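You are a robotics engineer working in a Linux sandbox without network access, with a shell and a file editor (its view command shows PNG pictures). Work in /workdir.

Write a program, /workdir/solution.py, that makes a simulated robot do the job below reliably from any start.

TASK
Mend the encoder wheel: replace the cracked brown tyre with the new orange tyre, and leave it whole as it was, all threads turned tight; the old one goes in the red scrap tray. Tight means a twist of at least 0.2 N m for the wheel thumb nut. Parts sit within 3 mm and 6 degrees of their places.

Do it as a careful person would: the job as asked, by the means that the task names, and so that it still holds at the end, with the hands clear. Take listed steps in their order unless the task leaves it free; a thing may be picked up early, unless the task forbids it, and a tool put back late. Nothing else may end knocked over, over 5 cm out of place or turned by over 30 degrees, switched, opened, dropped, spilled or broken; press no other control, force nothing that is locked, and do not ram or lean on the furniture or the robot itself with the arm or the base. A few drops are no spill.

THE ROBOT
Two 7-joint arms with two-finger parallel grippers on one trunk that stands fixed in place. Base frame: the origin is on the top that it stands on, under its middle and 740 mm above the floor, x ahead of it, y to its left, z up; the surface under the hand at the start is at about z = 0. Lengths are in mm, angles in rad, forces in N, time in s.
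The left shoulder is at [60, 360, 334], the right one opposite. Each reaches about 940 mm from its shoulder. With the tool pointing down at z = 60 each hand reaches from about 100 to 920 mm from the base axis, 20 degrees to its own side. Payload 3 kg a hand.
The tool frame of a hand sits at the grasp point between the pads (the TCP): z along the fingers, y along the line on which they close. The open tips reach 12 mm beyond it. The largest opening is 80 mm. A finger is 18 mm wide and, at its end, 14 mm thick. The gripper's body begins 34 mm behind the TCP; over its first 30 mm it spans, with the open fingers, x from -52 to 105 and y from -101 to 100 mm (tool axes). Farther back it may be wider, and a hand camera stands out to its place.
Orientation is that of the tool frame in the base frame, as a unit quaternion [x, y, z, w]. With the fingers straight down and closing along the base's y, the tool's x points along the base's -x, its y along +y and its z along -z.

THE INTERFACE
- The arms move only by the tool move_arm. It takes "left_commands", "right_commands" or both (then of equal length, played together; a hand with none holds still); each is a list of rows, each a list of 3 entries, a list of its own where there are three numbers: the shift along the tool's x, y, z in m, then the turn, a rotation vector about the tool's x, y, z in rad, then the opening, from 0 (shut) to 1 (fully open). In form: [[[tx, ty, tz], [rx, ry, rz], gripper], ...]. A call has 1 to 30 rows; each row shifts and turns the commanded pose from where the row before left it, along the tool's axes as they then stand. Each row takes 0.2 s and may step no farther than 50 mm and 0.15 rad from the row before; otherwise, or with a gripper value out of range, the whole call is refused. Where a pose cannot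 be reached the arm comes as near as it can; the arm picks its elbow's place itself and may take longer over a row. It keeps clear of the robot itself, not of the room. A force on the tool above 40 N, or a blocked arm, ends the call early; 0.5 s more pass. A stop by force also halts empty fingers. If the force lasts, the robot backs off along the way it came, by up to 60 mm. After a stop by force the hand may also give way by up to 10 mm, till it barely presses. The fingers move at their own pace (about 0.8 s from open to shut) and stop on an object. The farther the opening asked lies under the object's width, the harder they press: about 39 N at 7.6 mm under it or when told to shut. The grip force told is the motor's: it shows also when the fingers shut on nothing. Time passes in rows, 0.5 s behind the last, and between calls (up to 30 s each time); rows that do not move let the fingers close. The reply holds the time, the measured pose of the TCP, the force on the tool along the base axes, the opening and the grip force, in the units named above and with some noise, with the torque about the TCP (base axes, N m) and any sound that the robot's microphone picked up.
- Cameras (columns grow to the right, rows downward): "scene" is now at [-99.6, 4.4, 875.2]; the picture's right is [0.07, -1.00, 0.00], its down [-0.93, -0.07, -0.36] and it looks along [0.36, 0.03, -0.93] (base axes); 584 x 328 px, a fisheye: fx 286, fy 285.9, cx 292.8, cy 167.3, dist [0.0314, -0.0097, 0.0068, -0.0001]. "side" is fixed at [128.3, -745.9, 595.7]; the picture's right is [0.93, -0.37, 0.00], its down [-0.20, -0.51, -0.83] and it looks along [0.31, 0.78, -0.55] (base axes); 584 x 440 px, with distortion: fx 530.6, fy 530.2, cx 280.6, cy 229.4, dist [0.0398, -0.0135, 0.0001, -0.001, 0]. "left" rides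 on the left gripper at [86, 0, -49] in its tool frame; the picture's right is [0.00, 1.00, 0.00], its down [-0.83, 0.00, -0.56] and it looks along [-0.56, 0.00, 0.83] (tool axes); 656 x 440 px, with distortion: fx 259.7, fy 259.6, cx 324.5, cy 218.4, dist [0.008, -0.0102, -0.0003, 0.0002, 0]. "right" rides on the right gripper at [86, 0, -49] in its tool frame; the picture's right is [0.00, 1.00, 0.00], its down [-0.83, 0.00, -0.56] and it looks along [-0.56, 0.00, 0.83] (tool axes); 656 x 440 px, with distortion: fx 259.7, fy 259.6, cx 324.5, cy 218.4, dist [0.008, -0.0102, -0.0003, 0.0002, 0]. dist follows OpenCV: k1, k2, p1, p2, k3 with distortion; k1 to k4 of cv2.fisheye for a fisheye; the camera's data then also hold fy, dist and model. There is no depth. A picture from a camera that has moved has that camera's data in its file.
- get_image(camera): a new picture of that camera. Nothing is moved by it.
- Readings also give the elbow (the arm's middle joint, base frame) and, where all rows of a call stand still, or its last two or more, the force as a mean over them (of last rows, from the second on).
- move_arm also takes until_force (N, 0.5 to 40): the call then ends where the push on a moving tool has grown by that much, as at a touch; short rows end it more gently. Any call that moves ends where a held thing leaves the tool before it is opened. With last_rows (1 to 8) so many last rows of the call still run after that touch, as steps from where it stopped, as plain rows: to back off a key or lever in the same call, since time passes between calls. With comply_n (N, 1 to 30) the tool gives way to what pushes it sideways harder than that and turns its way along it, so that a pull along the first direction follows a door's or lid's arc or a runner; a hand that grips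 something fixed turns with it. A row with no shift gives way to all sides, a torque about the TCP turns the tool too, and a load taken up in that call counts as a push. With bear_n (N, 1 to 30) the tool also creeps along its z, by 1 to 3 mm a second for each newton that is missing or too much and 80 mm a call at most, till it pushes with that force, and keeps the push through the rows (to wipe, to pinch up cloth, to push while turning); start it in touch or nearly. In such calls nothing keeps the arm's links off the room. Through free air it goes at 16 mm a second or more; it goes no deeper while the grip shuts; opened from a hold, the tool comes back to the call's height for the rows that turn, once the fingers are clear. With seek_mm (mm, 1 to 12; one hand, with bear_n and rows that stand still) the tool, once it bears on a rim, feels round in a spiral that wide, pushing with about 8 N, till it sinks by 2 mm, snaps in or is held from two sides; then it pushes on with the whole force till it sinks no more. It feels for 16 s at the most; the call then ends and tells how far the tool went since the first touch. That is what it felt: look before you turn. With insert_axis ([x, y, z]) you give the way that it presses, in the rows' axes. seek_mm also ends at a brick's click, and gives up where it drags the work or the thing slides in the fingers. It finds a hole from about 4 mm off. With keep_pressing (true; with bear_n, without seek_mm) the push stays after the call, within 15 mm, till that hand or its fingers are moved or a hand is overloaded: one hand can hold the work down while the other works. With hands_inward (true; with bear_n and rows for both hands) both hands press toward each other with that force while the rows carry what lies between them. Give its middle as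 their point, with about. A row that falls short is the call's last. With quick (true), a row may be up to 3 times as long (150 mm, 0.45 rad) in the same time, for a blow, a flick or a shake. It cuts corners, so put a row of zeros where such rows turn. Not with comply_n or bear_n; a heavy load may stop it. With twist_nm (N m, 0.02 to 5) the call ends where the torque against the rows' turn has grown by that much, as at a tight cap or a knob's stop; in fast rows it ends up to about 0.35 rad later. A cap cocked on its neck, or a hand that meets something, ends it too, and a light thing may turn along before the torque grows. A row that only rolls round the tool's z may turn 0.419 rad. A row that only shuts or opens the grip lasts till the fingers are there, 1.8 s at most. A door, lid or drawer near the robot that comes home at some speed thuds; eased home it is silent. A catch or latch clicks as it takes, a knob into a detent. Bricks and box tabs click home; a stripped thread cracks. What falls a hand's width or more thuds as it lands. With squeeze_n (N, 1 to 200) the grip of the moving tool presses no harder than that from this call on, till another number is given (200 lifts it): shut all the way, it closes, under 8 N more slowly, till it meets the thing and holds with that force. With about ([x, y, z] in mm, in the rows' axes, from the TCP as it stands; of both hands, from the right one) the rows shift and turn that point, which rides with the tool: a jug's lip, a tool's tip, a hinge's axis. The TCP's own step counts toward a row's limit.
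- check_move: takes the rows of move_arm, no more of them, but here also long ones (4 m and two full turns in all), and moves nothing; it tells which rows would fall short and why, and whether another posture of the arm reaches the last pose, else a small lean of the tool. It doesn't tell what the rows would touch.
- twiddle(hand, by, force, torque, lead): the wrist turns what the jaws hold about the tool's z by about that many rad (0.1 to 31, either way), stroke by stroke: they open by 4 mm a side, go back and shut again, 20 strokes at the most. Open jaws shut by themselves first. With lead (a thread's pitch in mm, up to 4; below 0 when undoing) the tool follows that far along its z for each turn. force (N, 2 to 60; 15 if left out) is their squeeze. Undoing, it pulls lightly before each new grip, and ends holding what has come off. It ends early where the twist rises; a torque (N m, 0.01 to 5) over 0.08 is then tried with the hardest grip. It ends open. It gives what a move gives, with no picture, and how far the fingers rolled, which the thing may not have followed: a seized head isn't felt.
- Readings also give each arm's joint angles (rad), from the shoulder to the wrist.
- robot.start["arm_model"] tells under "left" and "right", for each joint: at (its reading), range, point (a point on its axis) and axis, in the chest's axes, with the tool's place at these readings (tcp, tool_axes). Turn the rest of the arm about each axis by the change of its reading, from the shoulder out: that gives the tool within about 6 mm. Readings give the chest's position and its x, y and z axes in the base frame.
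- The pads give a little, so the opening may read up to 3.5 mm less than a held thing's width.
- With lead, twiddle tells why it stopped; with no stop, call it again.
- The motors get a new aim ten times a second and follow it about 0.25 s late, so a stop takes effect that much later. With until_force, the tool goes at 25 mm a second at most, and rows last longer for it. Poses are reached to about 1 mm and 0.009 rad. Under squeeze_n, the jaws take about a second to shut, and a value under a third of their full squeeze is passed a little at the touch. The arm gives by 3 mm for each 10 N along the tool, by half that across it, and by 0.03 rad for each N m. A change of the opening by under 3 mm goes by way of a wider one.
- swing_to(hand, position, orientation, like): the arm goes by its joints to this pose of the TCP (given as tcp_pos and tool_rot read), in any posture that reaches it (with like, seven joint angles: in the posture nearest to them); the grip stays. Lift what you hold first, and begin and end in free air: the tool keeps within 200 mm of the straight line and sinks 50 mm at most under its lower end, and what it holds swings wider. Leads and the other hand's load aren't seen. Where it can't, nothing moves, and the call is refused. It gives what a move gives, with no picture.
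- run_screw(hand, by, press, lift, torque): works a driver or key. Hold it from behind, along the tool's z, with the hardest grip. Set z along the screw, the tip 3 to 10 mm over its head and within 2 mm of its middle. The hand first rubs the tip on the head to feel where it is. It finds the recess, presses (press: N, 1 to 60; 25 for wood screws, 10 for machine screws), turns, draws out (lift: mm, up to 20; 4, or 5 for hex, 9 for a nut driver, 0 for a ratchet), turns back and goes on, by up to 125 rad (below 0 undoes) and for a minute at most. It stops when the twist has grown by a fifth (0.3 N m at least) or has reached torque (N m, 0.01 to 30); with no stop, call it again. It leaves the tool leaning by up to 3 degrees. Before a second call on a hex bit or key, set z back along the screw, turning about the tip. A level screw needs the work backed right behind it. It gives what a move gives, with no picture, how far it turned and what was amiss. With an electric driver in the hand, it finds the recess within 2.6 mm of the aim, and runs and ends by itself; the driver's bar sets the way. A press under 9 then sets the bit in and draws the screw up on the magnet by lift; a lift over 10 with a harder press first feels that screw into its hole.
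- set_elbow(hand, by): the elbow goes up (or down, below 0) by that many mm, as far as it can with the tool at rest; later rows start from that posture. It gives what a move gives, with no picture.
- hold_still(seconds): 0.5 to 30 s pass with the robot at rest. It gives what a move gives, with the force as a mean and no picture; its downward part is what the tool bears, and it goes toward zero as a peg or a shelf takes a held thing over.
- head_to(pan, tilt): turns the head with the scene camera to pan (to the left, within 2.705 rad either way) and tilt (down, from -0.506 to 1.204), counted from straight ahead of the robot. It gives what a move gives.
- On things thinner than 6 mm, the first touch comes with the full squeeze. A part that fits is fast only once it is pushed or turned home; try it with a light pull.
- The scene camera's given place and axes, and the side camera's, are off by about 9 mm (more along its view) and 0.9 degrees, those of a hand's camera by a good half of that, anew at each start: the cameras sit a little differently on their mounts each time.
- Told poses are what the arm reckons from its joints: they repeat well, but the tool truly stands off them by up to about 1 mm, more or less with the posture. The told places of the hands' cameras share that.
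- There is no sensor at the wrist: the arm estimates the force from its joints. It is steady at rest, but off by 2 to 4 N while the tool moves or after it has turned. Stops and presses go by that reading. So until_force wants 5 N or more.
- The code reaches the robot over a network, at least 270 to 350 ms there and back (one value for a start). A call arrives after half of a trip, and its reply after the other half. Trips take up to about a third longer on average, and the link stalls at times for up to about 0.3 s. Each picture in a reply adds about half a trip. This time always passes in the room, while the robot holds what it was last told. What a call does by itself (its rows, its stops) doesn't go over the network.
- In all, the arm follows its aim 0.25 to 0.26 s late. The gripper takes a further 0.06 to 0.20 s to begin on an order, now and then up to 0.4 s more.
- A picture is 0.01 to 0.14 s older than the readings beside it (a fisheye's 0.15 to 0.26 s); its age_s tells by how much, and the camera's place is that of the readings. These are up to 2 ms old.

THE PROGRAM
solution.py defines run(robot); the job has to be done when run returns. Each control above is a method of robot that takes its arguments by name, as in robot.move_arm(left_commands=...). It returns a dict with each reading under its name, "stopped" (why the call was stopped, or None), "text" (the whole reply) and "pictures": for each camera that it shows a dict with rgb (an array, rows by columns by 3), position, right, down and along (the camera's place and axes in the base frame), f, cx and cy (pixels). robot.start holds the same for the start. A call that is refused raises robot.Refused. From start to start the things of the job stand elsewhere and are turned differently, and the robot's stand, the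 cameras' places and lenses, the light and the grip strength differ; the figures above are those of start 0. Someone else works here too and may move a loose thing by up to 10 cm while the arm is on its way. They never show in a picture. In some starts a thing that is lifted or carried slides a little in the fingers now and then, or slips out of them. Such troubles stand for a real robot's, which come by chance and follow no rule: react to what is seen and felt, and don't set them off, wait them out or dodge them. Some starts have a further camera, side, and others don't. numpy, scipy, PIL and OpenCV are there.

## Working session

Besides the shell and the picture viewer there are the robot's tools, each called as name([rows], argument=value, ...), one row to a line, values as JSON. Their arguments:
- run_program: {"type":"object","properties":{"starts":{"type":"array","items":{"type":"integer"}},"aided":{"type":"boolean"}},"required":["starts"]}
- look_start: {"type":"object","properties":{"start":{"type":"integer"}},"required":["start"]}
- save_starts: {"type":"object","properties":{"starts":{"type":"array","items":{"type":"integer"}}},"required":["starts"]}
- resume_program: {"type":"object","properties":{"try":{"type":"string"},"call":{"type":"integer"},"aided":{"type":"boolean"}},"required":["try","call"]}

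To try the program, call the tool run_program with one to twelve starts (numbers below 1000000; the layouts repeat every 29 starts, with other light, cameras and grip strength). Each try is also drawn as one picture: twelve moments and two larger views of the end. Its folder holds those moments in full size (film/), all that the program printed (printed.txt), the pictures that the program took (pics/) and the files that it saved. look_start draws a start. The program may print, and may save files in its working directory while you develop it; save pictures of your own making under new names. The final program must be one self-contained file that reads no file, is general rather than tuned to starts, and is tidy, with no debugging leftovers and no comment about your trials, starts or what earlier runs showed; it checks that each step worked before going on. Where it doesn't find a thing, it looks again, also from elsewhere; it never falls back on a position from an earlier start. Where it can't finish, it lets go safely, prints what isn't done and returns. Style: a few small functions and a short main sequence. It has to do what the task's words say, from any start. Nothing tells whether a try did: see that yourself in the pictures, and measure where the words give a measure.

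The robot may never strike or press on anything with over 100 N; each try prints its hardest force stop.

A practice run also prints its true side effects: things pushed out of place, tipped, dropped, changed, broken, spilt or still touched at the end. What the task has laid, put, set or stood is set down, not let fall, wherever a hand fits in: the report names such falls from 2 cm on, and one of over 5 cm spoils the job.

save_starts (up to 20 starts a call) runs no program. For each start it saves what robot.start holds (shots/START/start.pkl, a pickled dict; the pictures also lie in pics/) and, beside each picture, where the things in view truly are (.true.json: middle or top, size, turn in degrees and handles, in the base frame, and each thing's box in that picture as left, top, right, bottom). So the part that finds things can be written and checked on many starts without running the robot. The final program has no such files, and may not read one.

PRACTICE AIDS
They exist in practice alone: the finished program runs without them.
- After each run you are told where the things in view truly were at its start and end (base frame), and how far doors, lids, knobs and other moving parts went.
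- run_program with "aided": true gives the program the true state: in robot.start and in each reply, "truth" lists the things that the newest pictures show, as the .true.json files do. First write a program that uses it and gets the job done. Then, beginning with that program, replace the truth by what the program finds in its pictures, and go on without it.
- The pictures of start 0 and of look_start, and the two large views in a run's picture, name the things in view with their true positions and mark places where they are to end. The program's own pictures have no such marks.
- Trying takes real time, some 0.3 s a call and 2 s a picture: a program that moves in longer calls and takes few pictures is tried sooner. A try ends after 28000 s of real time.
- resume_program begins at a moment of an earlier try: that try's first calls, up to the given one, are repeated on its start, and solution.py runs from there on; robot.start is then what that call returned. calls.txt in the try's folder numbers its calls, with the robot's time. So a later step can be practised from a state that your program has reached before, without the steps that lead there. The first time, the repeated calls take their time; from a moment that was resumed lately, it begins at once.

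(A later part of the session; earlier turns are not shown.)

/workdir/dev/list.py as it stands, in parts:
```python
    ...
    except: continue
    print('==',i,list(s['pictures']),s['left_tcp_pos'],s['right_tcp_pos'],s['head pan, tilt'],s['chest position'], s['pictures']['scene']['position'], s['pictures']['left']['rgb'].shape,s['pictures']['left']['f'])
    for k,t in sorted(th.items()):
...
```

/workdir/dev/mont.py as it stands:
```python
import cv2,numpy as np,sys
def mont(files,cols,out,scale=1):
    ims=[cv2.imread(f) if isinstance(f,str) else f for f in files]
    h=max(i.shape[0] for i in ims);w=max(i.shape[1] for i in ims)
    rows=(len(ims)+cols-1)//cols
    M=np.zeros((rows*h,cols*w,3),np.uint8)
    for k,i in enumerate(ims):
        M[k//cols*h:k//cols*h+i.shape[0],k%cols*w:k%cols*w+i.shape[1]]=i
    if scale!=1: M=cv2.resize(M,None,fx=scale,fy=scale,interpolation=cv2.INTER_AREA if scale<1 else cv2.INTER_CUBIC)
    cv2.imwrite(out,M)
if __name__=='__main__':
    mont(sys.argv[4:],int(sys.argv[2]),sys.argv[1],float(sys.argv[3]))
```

View /workdir/dev/a.png

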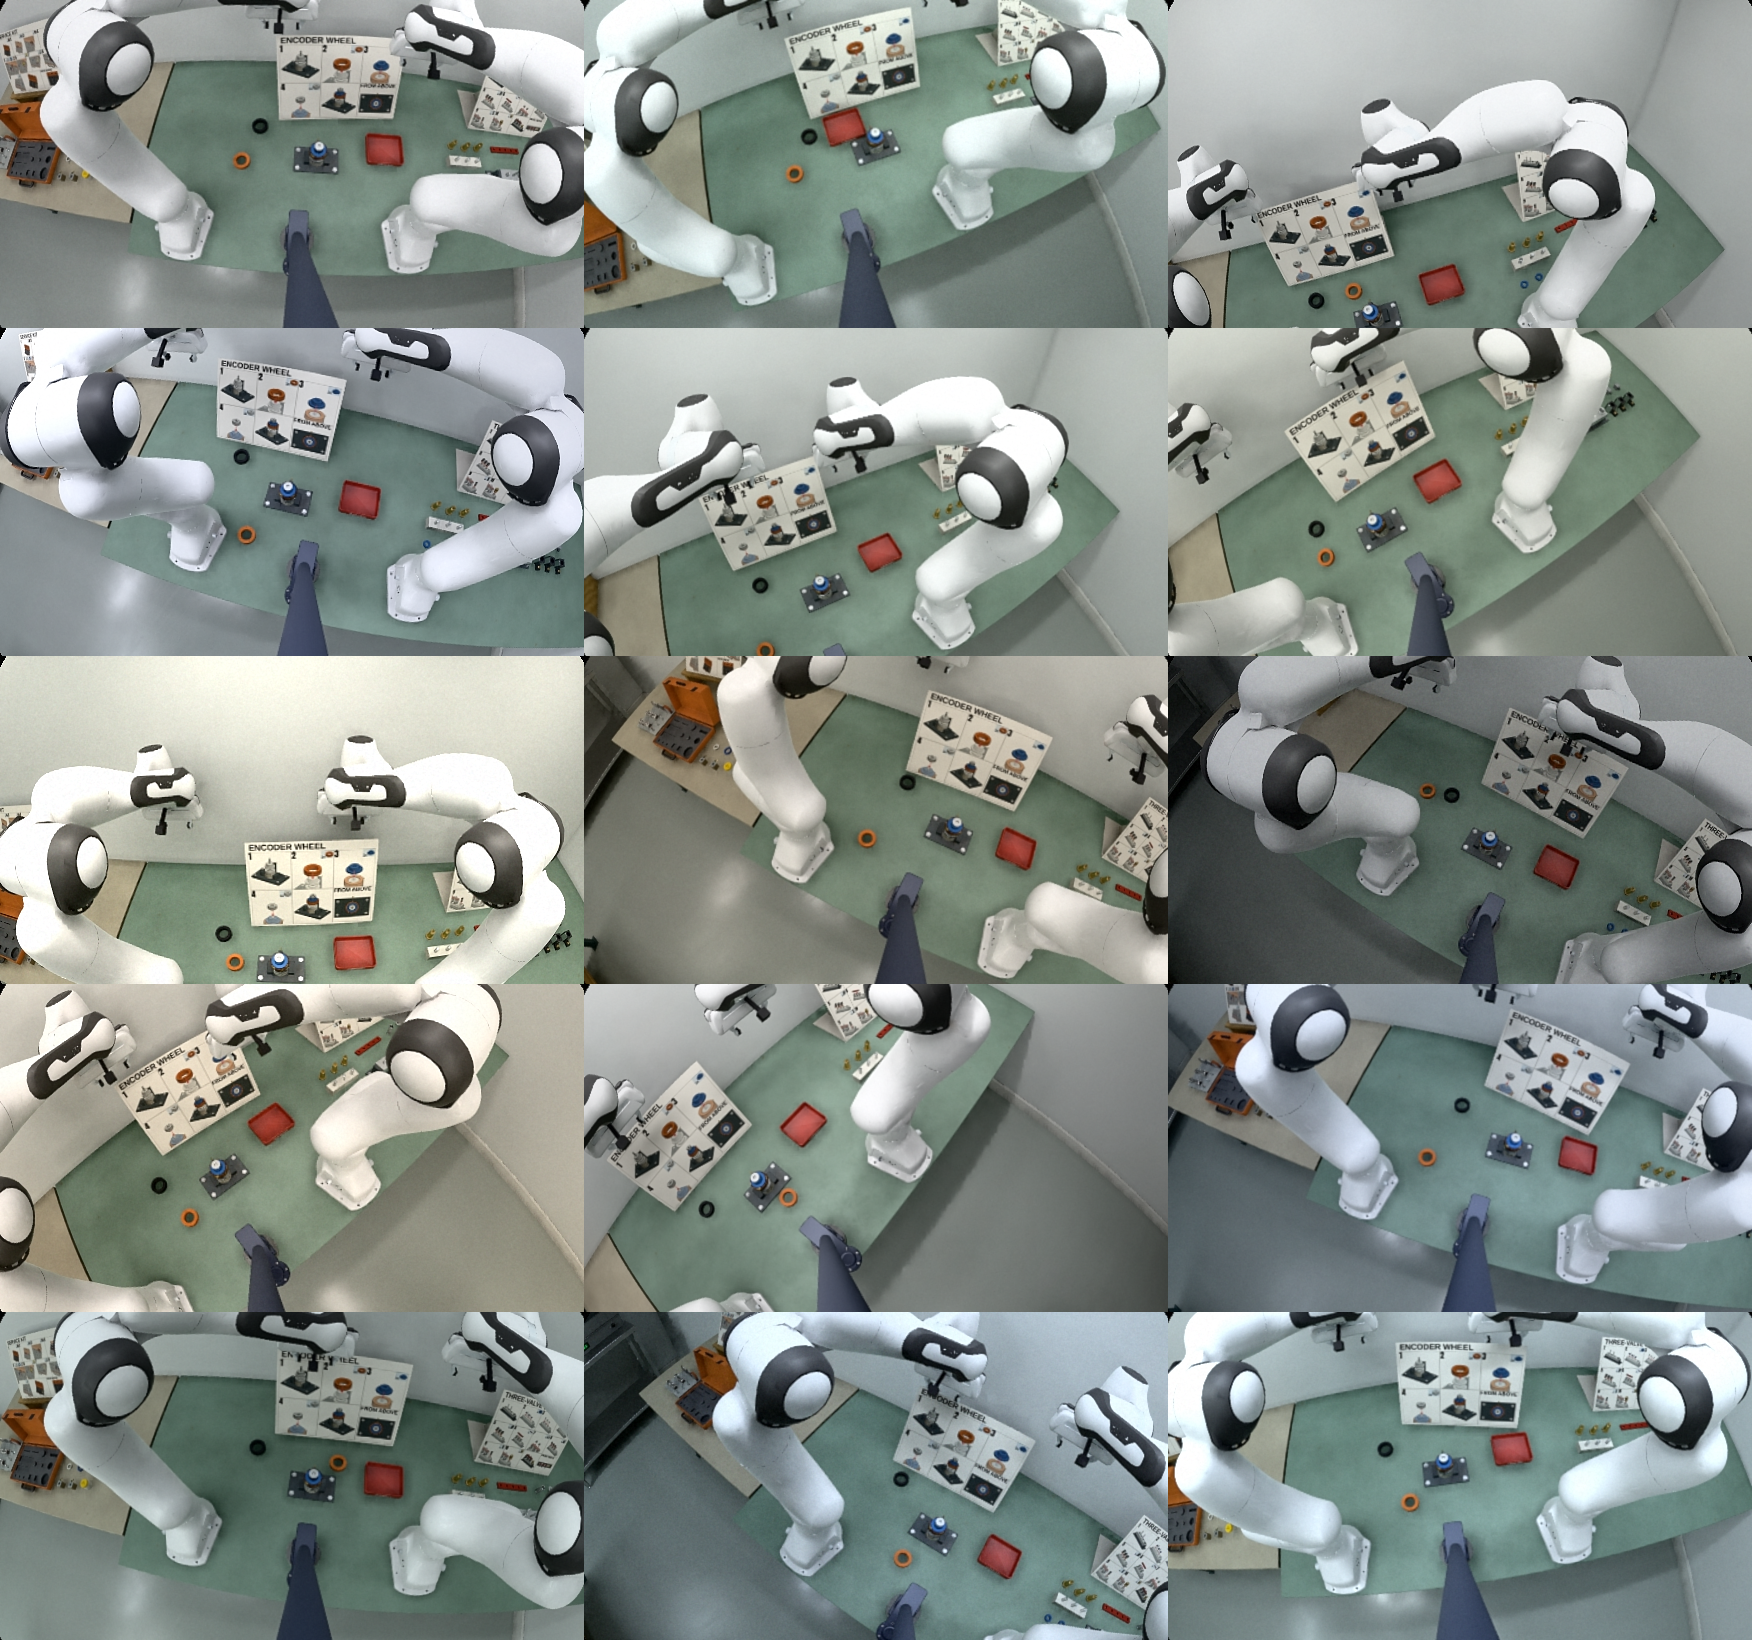

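View /workdir/dev/b.png

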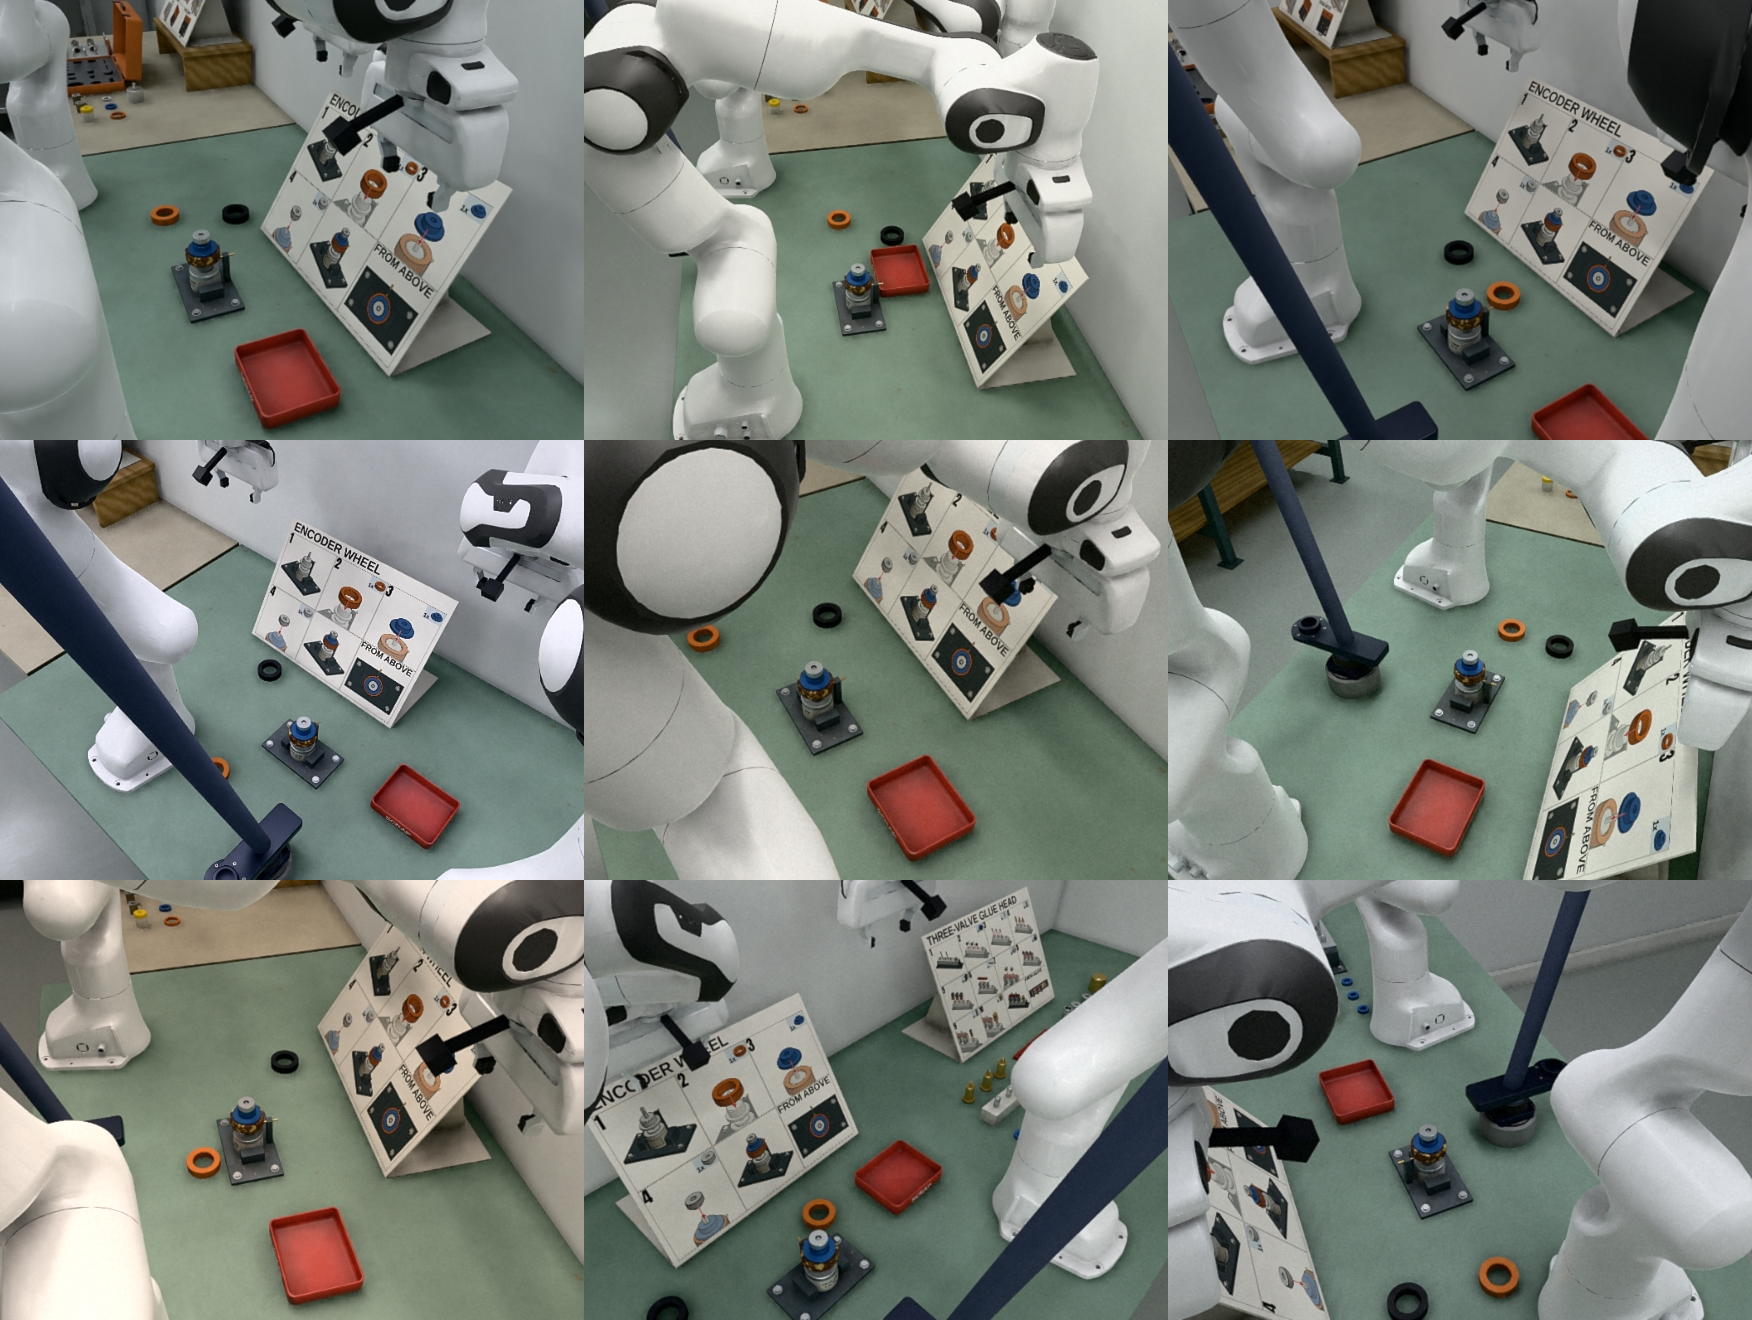

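View /workdir/dev/c.png

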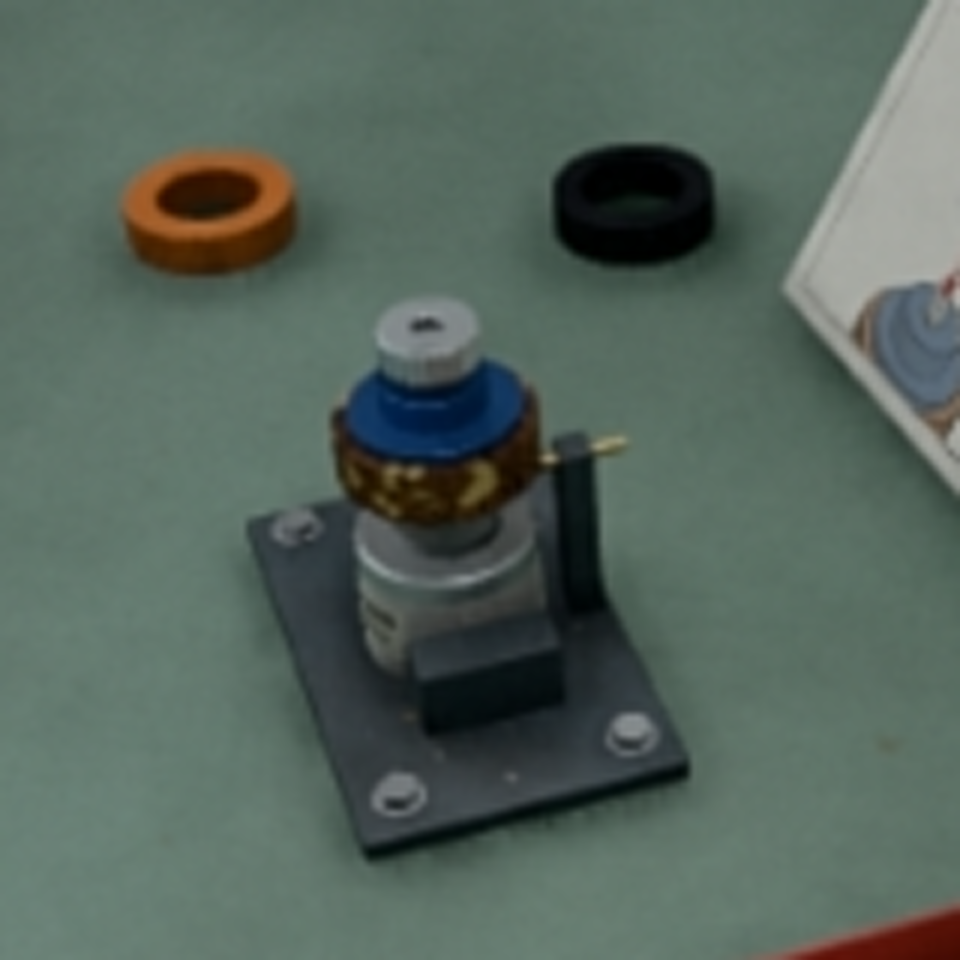

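```bash
cd /workdir; cat > dev/base.py <<'E'
import pickle
import numpy as np, cv2
from scipy.spatial.transform import Rotation as Rot

def down(yaw):
    return Rot.from_euler('z', yaw) * Rot.from_quat([0,1,0,0])

class Arm:
    def __init__(s, robot, side):
        s.r=robot; s.side=side; s.take(robot.start); s.grip=min(1,robot.start[side+'_gripper_width']/80)
    def take(s, rep, show=False):
        s.rep=rep; s.p=np.array(rep[s.side+'_tcp_pos']); s.R=Rot.from_quat(rep[s.side+'_tool_rot'])
        if show: s.show()
        return rep
    def show(s):
        o='left' if s.side=='right' else 'right'
        print(' | '.join(l for l in s.rep['text'].split('\n') if not l.startswith((o,'chest','head',s.side+'_elbow'))).replace(s.side+'_',''), list(s.rep.get('pictures',{})))
    def rows(s,p,R,step=40,turn=0.14,p0=None,R0=None):
        p0=s.p if p0 is None else p0; R0=s.R if R0 is None else R0
        p=np.array(p,float); rv=(R0.inv()*R).as_rotvec()
        n=int(max(1,np.ceil(np.linalg.norm(p-p0)/step),np.ceil(np.linalg.norm(rv)/turn)))
        return [[((R0*Rot.from_rotvec(rv*i/n)).inv().apply((p-p0)/n)/1000).tolist(),(rv/n).tolist(),s.grip] for i in range(n)]
    def send(s,rows,**k):
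        return s.take(s.r.move_arm(**{s.side+'_commands':rows},**k),True)
    def go(s,p,R=None,step=40,turn=0.14,still=0,**k):
        rows=s.rows(p,s.R if R is None else R,step,turn)+[[[0,0,0],[0,0,0],s.grip]]*still
        print('GO',np.round(p,1))
        for i in range(0,len(rows),30):
            rep=s.send(rows[i:i+30],**k)
            if rep['stopped']: break
        return rep
    def jaws(s,mm,n=1,**k):
        s.grip=mm/80
        print('JAWS',mm)
        return s.send([[[0,0,0],[0,0,0],s.grip]]*n,**k)
    def pic(s,name,cam=None):
        rep=s.r.get_image(camera=cam or s.side)
        s.take(rep)
        pickle.dump(rep,open(name+'.pkl','wb'))
        return rep
def truth(rep,name):
    return next(np.array(t['centre']) for t in rep['truth'] if t['name']==name)
E
cat > dev/e1.py <<'E'
def run(robot):
    print(robot.start['truth'])
    print([a for a in dir(robot) if not a.startswith('_')])
    L=Arm(robot,'left'); R=Arm(robot,'right')
    rep=robot.head_to(pan=0,tilt=1.2); print(rep['text'],list(rep['pictures']))
    w=np.array([270.,-50,0])
    R.go([330,-114,340],down(0))
    R.go([330,-114,300],Rot.from_euler('y',-1.3)*down(0),still=2)
    rep=R.pic('leaf'); print(rep['text'])
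    R.go([300,-80,300],down(0))
    R.go(w+[0,0,200],down(0))
    R.pic('a')
    R.go(w+[0,0,140],down(0))
    R.pic('b')
    R.pic('b2')
    R.pic('bs','side')
    print(robot.check_move(right_commands=[[[0,0,0],[0,0,0.5],1]]*10))
    print(robot.check_move(right_commands=[[[0,0,0],[0,0,-0.5],1]]*10))
    R.go(w+[0,0,140],down(1.5),turn=0.14)
    R.pic('c')
    R.go(w+[0,0,140],down(2.6),turn=0.14)
    R.pic('c2')
    R.pic('cs','side')
    R.go(w+[0,0,140],down(0.5),turn=0.14)
    R.go(w+[0,0,140],down(-1.2),turn=0.14)
    R.pic('d')
    R.jaws(0)
    R.pic('e')
E
cat dev/base.py dev/e1.py > solution.py
```

```text
(no output)
```

run_program(starts=[0], aided=true)

```text
start 0: the program crashed; ended at 8 s after 4 calls; force stops 0; side effects: none; picture: runs/003_start0/film.png
truly, at the start (base frame, mm): new orange tyre middle [249.0, 197.0, 8.0], turned 84.0 degrees; blue side plate middle [270.0, -50.0, 91.0], turned -90.0 degrees; wheel thumb nut middle [270.0, -50.0, 105.0], turned -90.0 degrees; cracked brown tyre middle [270.0, -50.0, 76.0], turned -90.0 degrees; scrap top [320.0, -285.0, 4.0], turned -90.0 degrees; leaflet middle [532.0, -114.0, 133.0], turned -84.0 degrees; red scrap tray middle [320.0, -285.0, 14.0], turned -90.0 degrees; smooth black tyre middle [385.0, 150.0, 8.0], turned -90.0 degrees; core tube middle [365.0, -565.0, 26.0], turned -90.0 degrees; core tube middle [361.0, -625.0, 26.0], turned -90.0 degrees; needle holder middle [295.0, -605.0, 14.0], turned -90.0 degrees
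truly, at the end (base frame, mm): new orange tyre middle [249.0, 197.0, 8.0], turned 84.0 degrees; blue side plate middle [270.0, -50.0, 91.0], turned -90.0 degrees; wheel thumb nut middle [270.0, -50.0, 105.0], turned -90.0 degrees; cracked brown tyre middle [270.0, -50.0, 76.0], turned -90.0 degrees; scrap top [320.0, -285.0, 4.0], turned -90.0 degrees; leaflet middle [532.0, -114.0, 133.0], turned -84.0 degrees; red scrap tray middle [320.0, -285.0, 14.0], turned -90.0 degrees; smooth black tyre middle [385.0, 150.0, 8.0], turned -90.0 degrees
tube', 'centre': [365.0, -565.0, 26.0], 'size': [28.0, 28.0, 51.0], 'yaw': -90.0, 'tilt': 0, 'foot_top_z': [0.0, 51.0]}, {'name': 'core tube', 'centre': [361.0, -625.0, 26.0], 'size': [28.0, 28.0, 51.0], 'yaw': -90.0, 'tilt': 0, 'foot_top_z': [0.0, 51.0]}, {'name': 'needle holder', 'centre': [295.0, -605.0, 14.0], 'size': [140.0, 36.0, 28.0], 'yaw': -90.0, 'tilt': 0, 'foot_top_z': [0.0, 28.0]}]
['Refused', 'start']
clock: 1.3
left_tcp_pos: [553.4, 79.5, 319.8]
left_tool_rot: [0.001, 1.0, 0.001, -0.001]
left_contact_force: [0.0, -0.5, -0.3]
left_torque: [0.1, 0.01, 0.04]
left_gripper_width: 80.1
left_grip_force: 0.1
left_joint angles: [0.452, 0.072, 0.066, 2.011, -0.005, 1.059, 0.52]
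left_elbow: [152.1, 309.0, 643.3]
right_tcp_pos: [458.6, -315.2, 307.9]
right_tool_rot: [0.0, 1.0, 0.0, 0.0]
right_contact_force: [0.1, -0.3, 0.0]
right_torque: [0.02, -0.01, -0.04]
right_gripper_width: 80.1
right_grip_force: 0.0
right_joint angles: [0.047, -0.421, 0.061, 2.569, 0.03, 0.991, 0.089]
right_elbow: [6.0, -357.1, 656.0]
chest position: [0.0, -0.1, 334.0]
chest axes: [[1.0, 0.0, 0.0], [0.0, 1.0, 0.0], [0.0, 0.0, 1.0]]
head pan, tilt: [-0.002, 1.201] []
GO [ 330 -114  340]
clock: 3.5 | tcp_pos: [329.4, -114.7, 340.4] | tool_rot: [0.001, 1.0, -0.002, 0.001] | contact_force: [-0.7, 0.5, 0.9] | torque: [0.05, -0.05, 0.05] | gripper_width: 80.1 | grip_force: 0.0 | joint angles: [0.304, -0.628, 0.396, 2.602, 0.248, 1.141, 0.525] | right joints allow a turn about the tool's z of: [2.094, -5.411] []
GO [ 330 -114  300]
clock: 7.0 | tcp_pos: [330.4, -112.8, 299.8] | tool_rot: [0.001, 0.797, 0.001, 0.605] | contact_force: [-1.0, -1.1, 0.2] | mean force: [-1.2, -0.89, 0.07] | torque: [-0.17, 0.5, 0.29] | gripper_width: 80.1 | grip_force: 0.1 | joint angles: [0.023, -1.548, 1.813, 3.03, 1.295, 0.258, 0.539] | right joints allow a turn about the tool's z of: [1.571, -4.189] []
Traceback (most recent call last):
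  File "solution.py", line 51, in run
    rep=R.pic('leaf'); print(rep['text'])
  File "solution.py", line 38, in pic
    s.take(rep)
    ~~~~~~^^^^^
  File "solution.py", line 12, in take
    s.rep=rep; s.p=np.array(rep[s.side+'_tcp_pos']); s.R=Rot.from_quat(rep[s.side+'_tool_rot'])
                            ~~~^^^^^^^^^^^^^^^^^^^
KeyError: 'right_tcp_pos'
```

```bash
cd /workdir; sed -i 's/^        s.take(rep)$//' dev/base.py; cat dev/base.py dev/e1.py > solution.py
```

```text
(no output)
```

run_program(starts=[0], aided=true)

```text
start 0: the program ran to its end; ended at 34 s after 23 calls; force stops 0; side effects: none; picture: runs/004_start0/film.png
truly, at the start (base frame, mm): new orange tyre middle [249.0, 197.0, 8.0], turned 84.0 degrees; blue side plate middle [270.0, -50.0, 91.0], turned -90.0 degrees; wheel thumb nut middle [270.0, -50.0, 105.0], turned -90.0 degrees; cracked brown tyre middle [270.0, -50.0, 76.0], turned -90.0 degrees; scrap top [320.0, -285.0, 4.0], turned -90.0 degrees; leaflet middle [532.0, -114.0, 133.0], turned -84.0 degrees; red scrap tray middle [320.0, -285.0, 14.0], turned -90.0 degrees; smooth black tyre middle [385.0, 150.0, 8.0], turned -90.0 degrees; core tube middle [365.0, -565.0, 26.0], turned -90.0 degrees; core tube middle [361.0, -625.0, 26.0], turned -90.0 degrees; needle holder middle [295.0, -605.0, 14.0], turned -90.0 degrees
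truly, at the end (base frame, mm): new orange tyre middle [249.0, 197.0, 8.0], turned 84.0 degrees; blue side plate middle [270.0, -50.0, 91.0], turned -90.0 degrees; wheel thumb nut middle [270.0, -50.0, 105.0], turned -90.0 degrees; cracked brown tyre middle [270.0, -50.0, 76.0], turned -90.0 degrees; scrap top [320.0, -285.0, 4.0], turned -90.0 degrees; smooth black tyre middle [385.0, 150.0, 8.0], turned -90.0 degrees; leaflet middle [532.0, -114.0, 133.0], turned -84.0 degrees; red scrap tray middle [320.0, -285.0, 14.0], turned -90.0 degrees
, 15.0], 'yaw': -90.0, 'tilt': 0, 'foot_top_z': [98.0, 113.0]}, {'name': 'cracked brown tyre', 'centre': [270.0, -50.0, 76.0], 'size': [56.0, 56.0, 16.0], 'yaw': -90.0, 'tilt': 0, 'foot_top_z': [68.0, 84.0]}, {'name': 'scrap', 'top': [320.0, -285.0, 4.0], 'size': [124.0, 104.0], 'yaw': -90.0}, {'name': 'smooth black tyre', 'centre': [385.0, 150.0, 8.0], 'size': [56.0, 56.0, 16.0], 'yaw': -90.0, 'tilt': 0, 'foot_top_z': [0.0, 16.0]}, {'name': 'leaflet', 'centre': [532.0, -114.0, 133.0], 'size': [420.0, 193.0, 265.0], 'yaw': -84.0, 'tilt': 0, 'foot_top_z': [0.0, 265.0]}, {'name': 'red scrap tray', 'centre': [320.0, -285.0, 14.0], 'size': [130.0, 110.0, 28.0], 'yaw': -90.0, 'tilt': 0, 'foot_top_z': [0.0, 28.0]}], 'pictures': {}}
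GO [270. -50. 140.]
clock: 19.4 | tcp_pos: [270.3, -49.9, 140.0] | tool_rot: [-0.684, 0.73, 0.003, 0.0] | contact_force: [1.9, -1.9, 0.4] | torque: [0.16, -0.09, -0.01] | gripper_width: 80.1 | grip_force: 0.0 | joint angles: [-0.332, -0.565, 1.471, 2.735, 0.956, 0.719, -1.201] | right joints allow a turn about the tool's z of: [3.491, -2.967] []
GO [270. -50. 140.]
clock: 22.5 | tcp_pos: [270.0, -49.6, 140.4] | tool_rot: [0.963, -0.268, 0.002, -0.001] | contact_force: [0.8, -0.6, 1.1] | torque: [0.08, -0.47, -0.01] | gripper_width: 80.1 | grip_force: 0.0 | joint angles: [-0.222, -0.354, 1.337, 2.772, 0.682, 0.56, -2.1] | right joints allow a turn about the tool's z of: [4.538, -1.745] []
GO [270. -50. 140.]
clock: 27.5 | tcp_pos: [270.0, -49.8, 139.9] | tool_rot: [-0.244, 0.97, -0.002, -0.001] | contact_force: [-1.2, -0.2, 1.1] | torque: [0.02, -0.15, 0.07] | gripper_width: 80.1 | grip_force: 0.0 | joint angles: [-0.367, -0.766, 1.518, 2.71, 1.117, 0.878, -0.283] | right joints allow a turn about the tool's z of: [2.443, -3.84] []
GO [270. -50. 140.]
clock: 31.0 | tcp_pos: [269.8, -50.2, 140.0] | tool_rot: [0.563, 0.827, 0.001, -0.001] | contact_force: [-0.9, 1.0, -0.5] | torque: [-0.21, 0.16, 0.27] | gripper_width: 80.1 | grip_force: 0.1 | joint angles: [-0.384, -1.009, 1.534, 2.695, 1.276, 1.084, 1.321] | right joints allow a turn about the tool's z of: [0.698, -5.585] []
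JAWS 0
clock: 33.5 | tcp_pos: [269.8, -50.3, 140.0] | tool_rot: [0.561, 0.828, 0.0, -0.001] | contact_force: [-1.0, 1.1, -0.5] | mean force: [-0.9, 1.22, -0.6] | torque: [-0.2, 0.17, 0.27] | gripper_width: 0.0 | grip_force: 30.6 | joint angles: [-0.384, -1.007, 1.534, 2.695, 1.276, 1.084, 1.316] | right joints allow a turn about the tool's z of: [0.698, -5.585] []
```

```bash
cd /workdir/runs/004_start0; ls . pics film; cut -c1-700 printed.txt | sed -n 22,45p; cat calls.txt | cut -c1-200; cd /workdir; python3 dev/mont.py dev/a.png 3 1 runs/004_start0/pics/0*[1-9]*_*.png
```

```text
.:
a.pkl
b.pkl
b2.pkl
bs.pkl
c.pkl
c2.pkl
calls.txt
cs.pkl
d.pkl
e.pkl
film
film.png
leaf.pkl
pics
printed.txt
solution.py

film:
00_0s.png
01_7s.png
02_7s.png
03_12s.png
04_12s.png
05_19s.png
06_19s.png
07_28s.png
08_28s.png
09_34s.png
10_34s.png
11_34s.png

pics:
000_left.json
000_left.png
000_right.json
000_right.png
000_scene.json
000_scene.png
000_side.json
000_side.png
005_right.json
005_right.png
008_right.json
008_right.png
011_right.json
011_right.png
012_right.json
012_right.png
013_side.json
013_side.png
018_right.json
018_right.png
020_right.json
020_right.png
021_side.json
021_side.png
025_right.json
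025_right.png
028_right.json
028_right.png
head pan, tilt: [0.002, 1.201] []
GO [ 330 -114  340]
clock: 3.5 | tcp_pos: [329.2, -114.2, 340.3] | tool_rot: [0.001, 1.0, -0.002, 0.001] | contact_force: [-0.7, 0.6, 0.8] | torque: [0.04, -0.06, 0.05] | gripper_width: 80.1 | grip_force: 0.0 | joint angles: [0.304, -0.628, 0.396, 2.602, 0.248, 1.141, 0.527] | right joints allow a turn about the tool's z of: [2.094, -5.411] []
GO [ 330 -114  300]
clock: 7.0 | tcp_pos: [330.5, -114.1, 300.3] | tool_rot: [0.0, 0.797, 0.002, 0.605] | contact_force: [-1.2, -1.0, 0.4] | mean force: [-1.4, -0.82, 0.18] | torque: [-0.16, 0.48, 0.28] | gripper_width: 80.1 | grip_force: 0.1 | joint angles: [0.024, -1.553, 1.819, 3.032, 1.316, 0.26, 0.524] | right joints allow a turn about the tool's z of: [1.571, -4.189] []
taken
GO [300 -80 300]
clock: 10.5 | tcp_pos: [300.2, -79.8, 299.7] | tool_rot: [0.0, 1.0, 0.0, -0.002] | contact_force: [-0.3, 0.0, -0.2] | torque: [-0.01, -0.08, 0.14] | gripper_width: 80.1 | grip_force: 0.0 | joint angles: [-0.258, -0.981, 0.998, 2.606, 0.806, 1.321, 0.201] | right joints allow a turn about the tool's z of: [1.92, -5.411] []
GO [270. -50. 200.]
clock: 12.0 | tcp_pos: [270.3, -50.3, 200.1] | tool_rot: [0.001, 1.0, 0.002, 0.002] | contact_force: [0.7, 0.0, 1.0] | torque: [0.05, 0.08, 0.16] | gripper_width: 80.1 | grip_force: 0.0 | joint angles: [-0.248, -0.915, 1.293, 2.697, 1.033, 1.091, 0.237] | right joints allow a turn about the tool's z of: [1.92, -4.363] []
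GO [270. -50. 140.]
clock: 13.9 | tcp_pos: [269.8, -50.0, 140.4] | tool_rot: [0.001, 1.0, -0.002, 0.002] | contact_force: [-1.4, 0.7, 0.2] | torque: [-0.08, -0.25, 0.14] | gripper_width: 80.1 | grip_force: 0.1 | joint angles: [-0.37, -0.843, 1.524, 2.705, 1.168, 0.939, 0.185] | right joints allow a turn about the tool's z of: [1.92, -4.363] []
{'stopped': None, 'text': 'right hand would fall short: row 5, 6, 7, 8, 9, 10 (row 5: joint 7 at its end (1 is at the shoulder); short by 0.0 mm and 0.506 rad; another posture of the arm reaches the last pose)', 'right hand would fall short': 'row 5, 6, 7, 8, 9, 10 (row 5: joint 7 at its end (1 is at the shoulder); short by 0.0 mm and 0.506 rad; another posture of the arm reaches the last pose)', 'truth': [{'name': 'new orange tyre', 'centre': [249.0, 197.0, 8.0], 'size': [56.0, 56.0, 16.0], 'yaw': 84.0, 'tilt': 0, 'foot_top_z': [0.0, 16.0]}, {'name': 'blue side plate', 'centre': [270.0, -50.0, 91.0], 'size': [48.0, 48.0, 14.0], 'yaw': -90.0, 'tilt': 0, 'foot_top_z': [84.0, 98.0]}, {'name': 
{'stopped': None, 'text': 'every row is in reach', 'every row is in reach': '', 'truth': [{'name': 'new orange tyre', 'centre': [249.0, 197.0, 8.0], 'size': [56.0, 56.0, 16.0], 'yaw': 84.0, 'tilt': 0, 'foot_top_z': [0.0, 16.0]}, {'name': 'blue side plate', 'centre': [270.0, -50.0, 91.0], 'size': [48.0, 48.0, 14.0], 'yaw': -90.0, 'tilt': 0, 'foot_top_z': [84.0, 98.0]}, {'name': 'wheel thumb nut', 'centre': [270.0, -50.0, 105.0], 'size': [27.0, 27.0, 15.0], 'yaw': -90.0, 'tilt': 0, 'foot_top_z': [98.0, 113.0]}, {'name': 'cracked brown tyre', 'centre': [270.0, -50.0, 76.0], 'size': [56.0, 56.0, 16.0], 'yaw': -90.0, 'tilt': 0, 'foot_top_z': [68.0, 84.0]}, {'name': 'scrap', 'top': [320.0, -285.0,
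GO [270. -50. 140.]
clock: 19.4 | tcp_pos: [270.3, -49.9, 140.0] | tool_rot: [-0.684, 0.73, 0.003, 0.0] | contact_force: [1.9, -1.9, 0.4] | torque: [0.16, -0.09, -0.01] | gripper_width: 80.1 | grip_force: 0.0 | joint angles: [-0.332, -0.565, 1.471, 2.735, 0.956, 0.719, -1.201] | right joints allow a turn about the tool's z of: [3.491, -2.967] []
GO [270. -50. 140.]
clock: 22.5 | tcp_pos: [270.0, -49.6, 140.4] | tool_rot: [0.963, -0.268, 0.002, -0.001] | contact_force: [0.8, -0.6, 1.1] | torque: [0.08, -0.47, -0.01] | gripper_width: 80.1 | grip_force: 0.0 | joint angles: [-0.222, -0.354, 1.337, 2.772, 0.682, 0.56, -2.1] | right joints allow a turn about the tool's z of: [4.538, -1.745] []
GO [270. -50. 140.]
clock: 27.5 | tcp_pos: [270.0, -49.8, 139.9] | tool_rot: [-0.244, 0.97, -0.002, -0.001] | contact_force: [-1.2, -0.2, 1.1] | torque: [0.02, -0.15, 0.07] | gripper_width: 80.1 | grip_force: 0.0 | joint angles: [-0.367, -0.766, 1.518, 2.71, 1.117, 0.878, -0.283] | right joints allow a turn about the tool's z of: [2.443, -3.84] []
GO [270. -50. 140.]
clock: 31.0 | tcp_pos: [269.8, -50.2, 140.0] | tool_rot: [0.563, 0.827, 0.001, -0.001] | contact_force: [-0.9, 1.0, -0.5] | torque: [-0.21, 0.16, 0.27] | gripper_width: 80.1 | grip_force: 0.1 | joint angles: [-0.384, -1.009, 1.534, 2.695, 1.276, 1.084, 1.321] | right joints allow a turn about the tool's z of: [0.698, -5.585] []
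JAWS 0
clock: 33.5 | tcp_pos: [269.8, -50.3, 140.0] | tool_rot: [0.561, 0.828, 0.0, -0.001] | contact_force: [-1.0, 1.1, -0.5] | mean force: [-0.9, 1.22, -0.6] | torque: [-0.2, 0.17, 0.27] | gripper_width: 0.0 | grip_force: 30.6 | joint angles: [-0.384, -1.007, 1.534, 2.695, 1.276, 1.084, 1.316] | right joints allow a turn about the tool's z of: [0.698, -5.585] []
1 1.3 s head_to
2 3.5 s move_arm
3 7.0 s move_arm
4 7.4 s get_image
5 10.5 s move_arm
6 12.0 s move_arm
7 12.4 s get_image
8 13.9 s move_arm
9 14.2 s get_image
10 14.8 s get_image
11 15.4 s get_image
12 16.0 s check_move
13 16.3 s check_move
14 19.4 s move_arm
15 19.8 s get_image
16 22.5 s move_arm
17 22.9 s get_image
18 23.5 s get_image
19 27.5 s move_arm
20 31.0 s move_arm
21 31.5 s get_image
22 33.5 s move_arm
23 33.9 s get_image
```

View /workdir/dev/a.png

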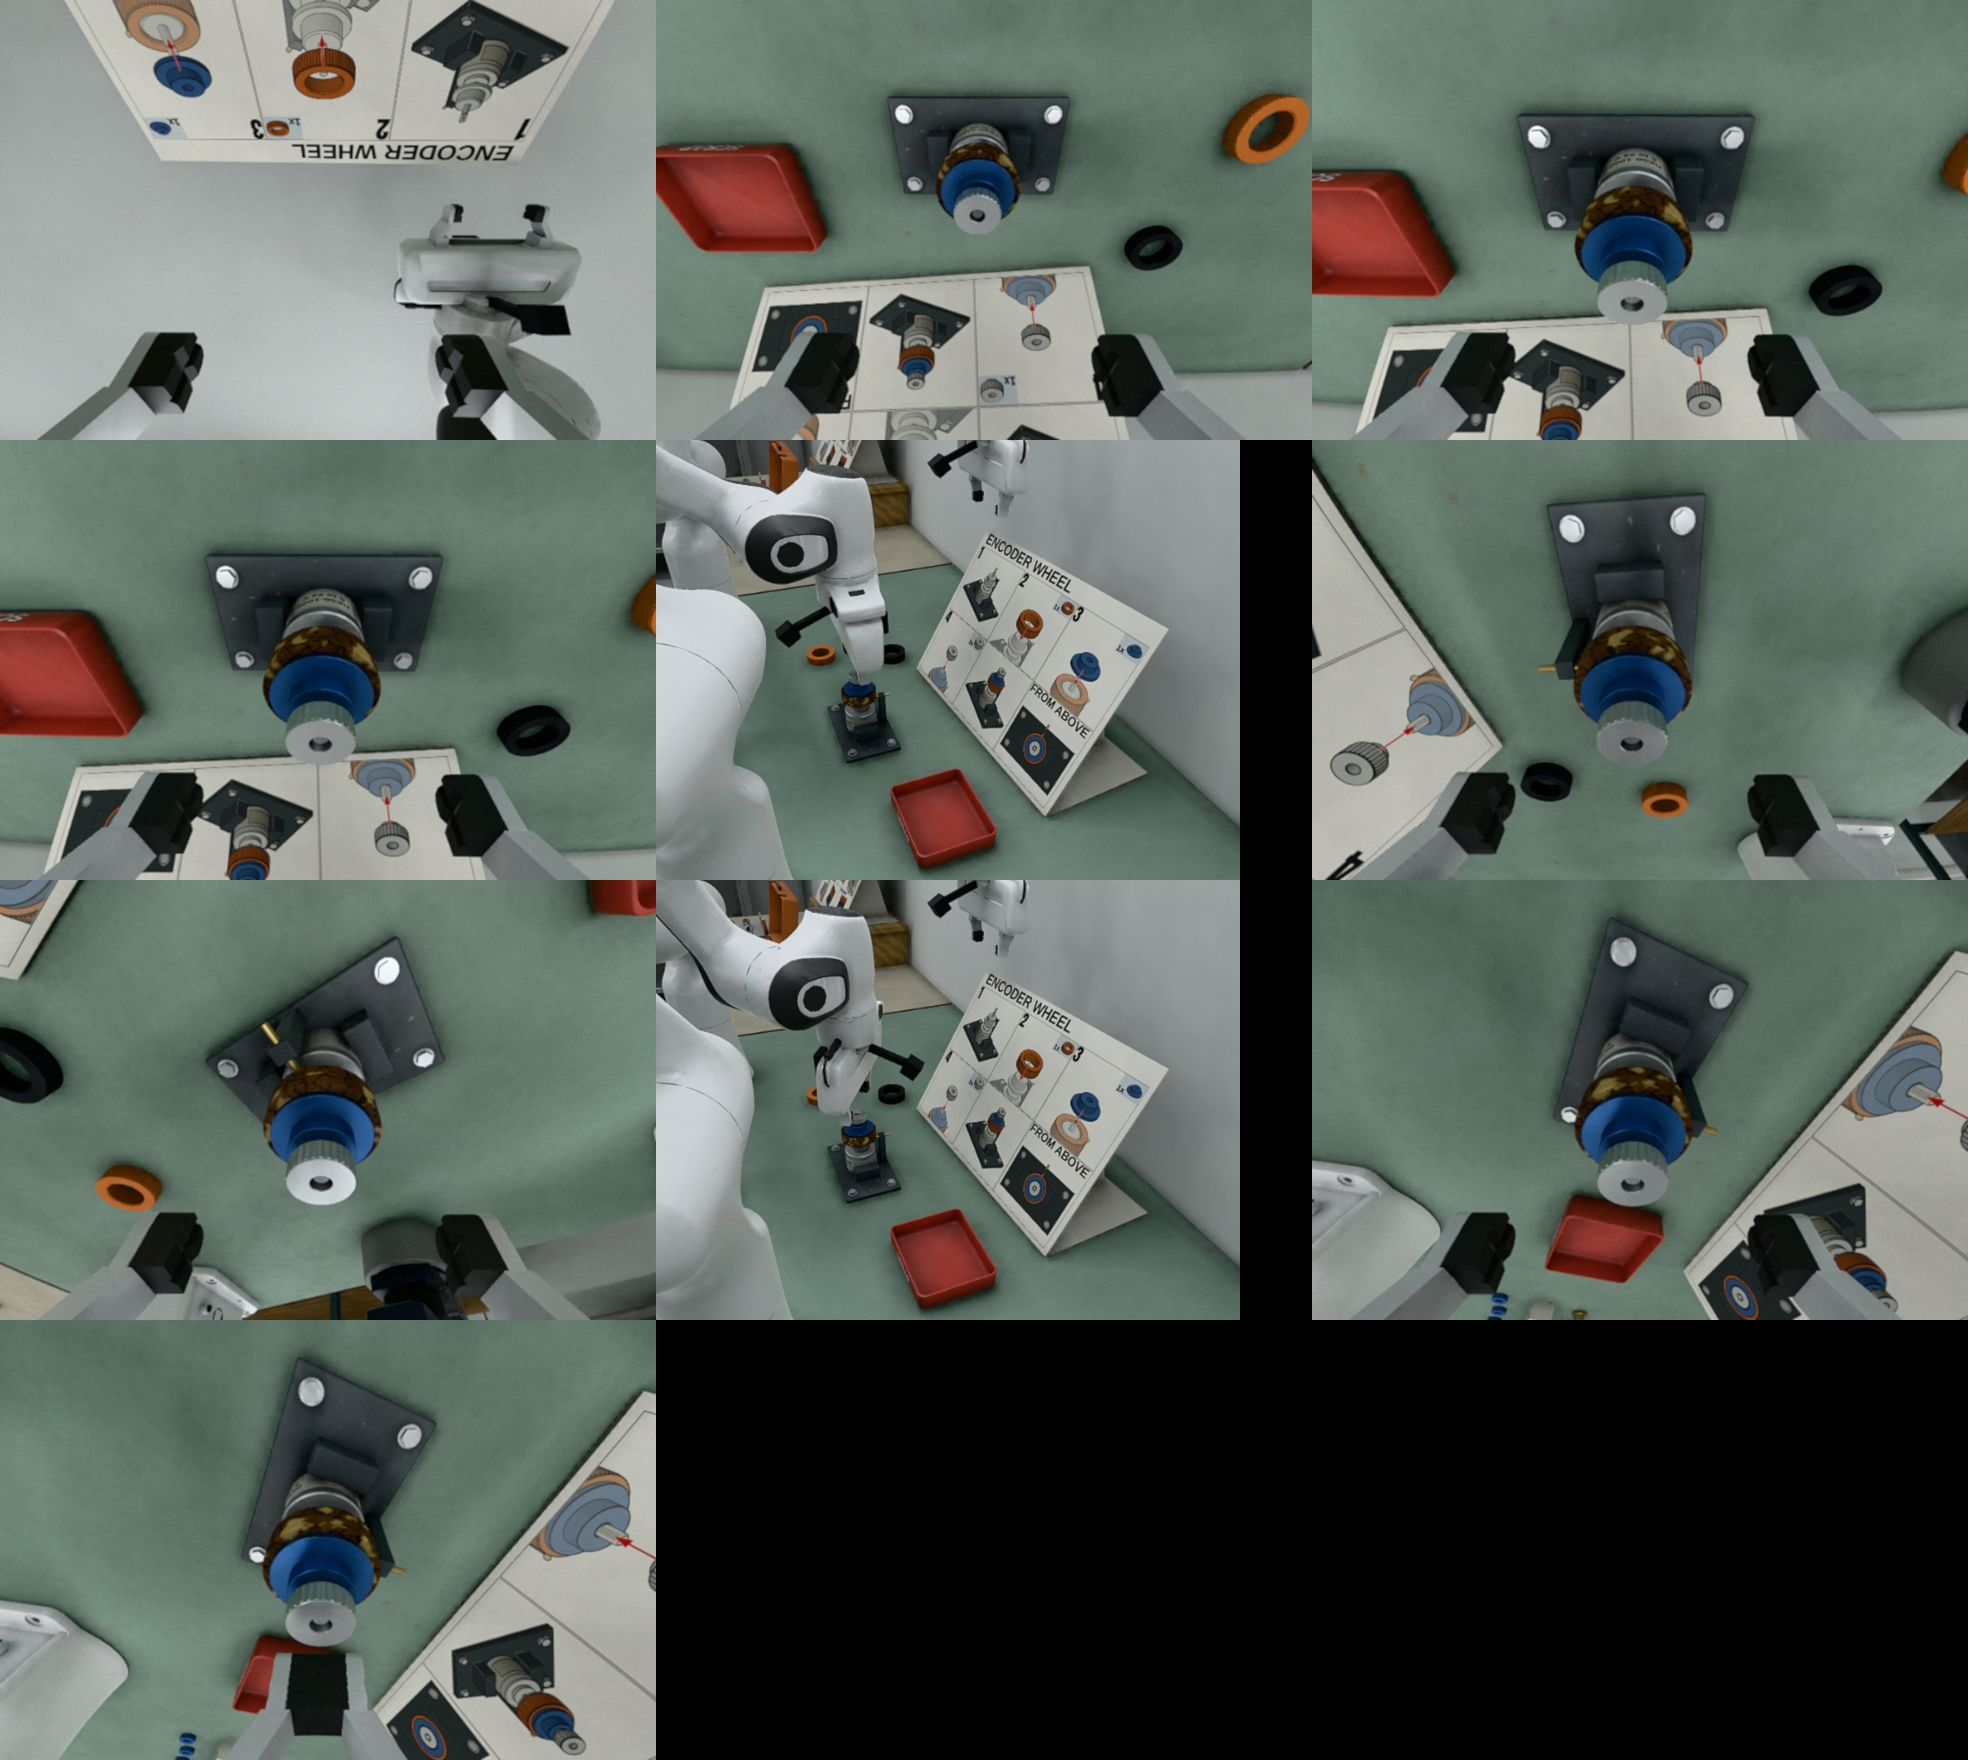

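```bash
cd /workdir; cat > dev/e2.py <<'E'
def tr(rep):
    print('  TRUTH',[(t['name'][:9],t['centre'],t['yaw'],t['tilt'],t['foot_top_z']) for t in rep['truth'] if t['name'] in('wheel thumb nut','blue side plate','cracked brown tyre','new orange tyre')])
def run(robot):
    R=Arm(robot,'right')
    w=np.array([270.,-50,0])
    R.go([330,-114,340],down(0))
    R.go(w+[0,0,140],down(0))
    R.jaws(45)
    R.go(w+[0,0,111.5],down(0),step=10,still=2)
    tr(R.pic('a'))
    R.jaws(0,n=3,squeeze_n=20)
    tr(R.pic('b'))
    for i in range(3):
        rep=R.take(robot.twiddle(hand='right',by=-6.28,force=30,lead=-1.25),True)
        tr(R.pic('c%d'%i))
E
cat dev/base.py dev/e2.py > solution.py
```

```text
(no output)
```

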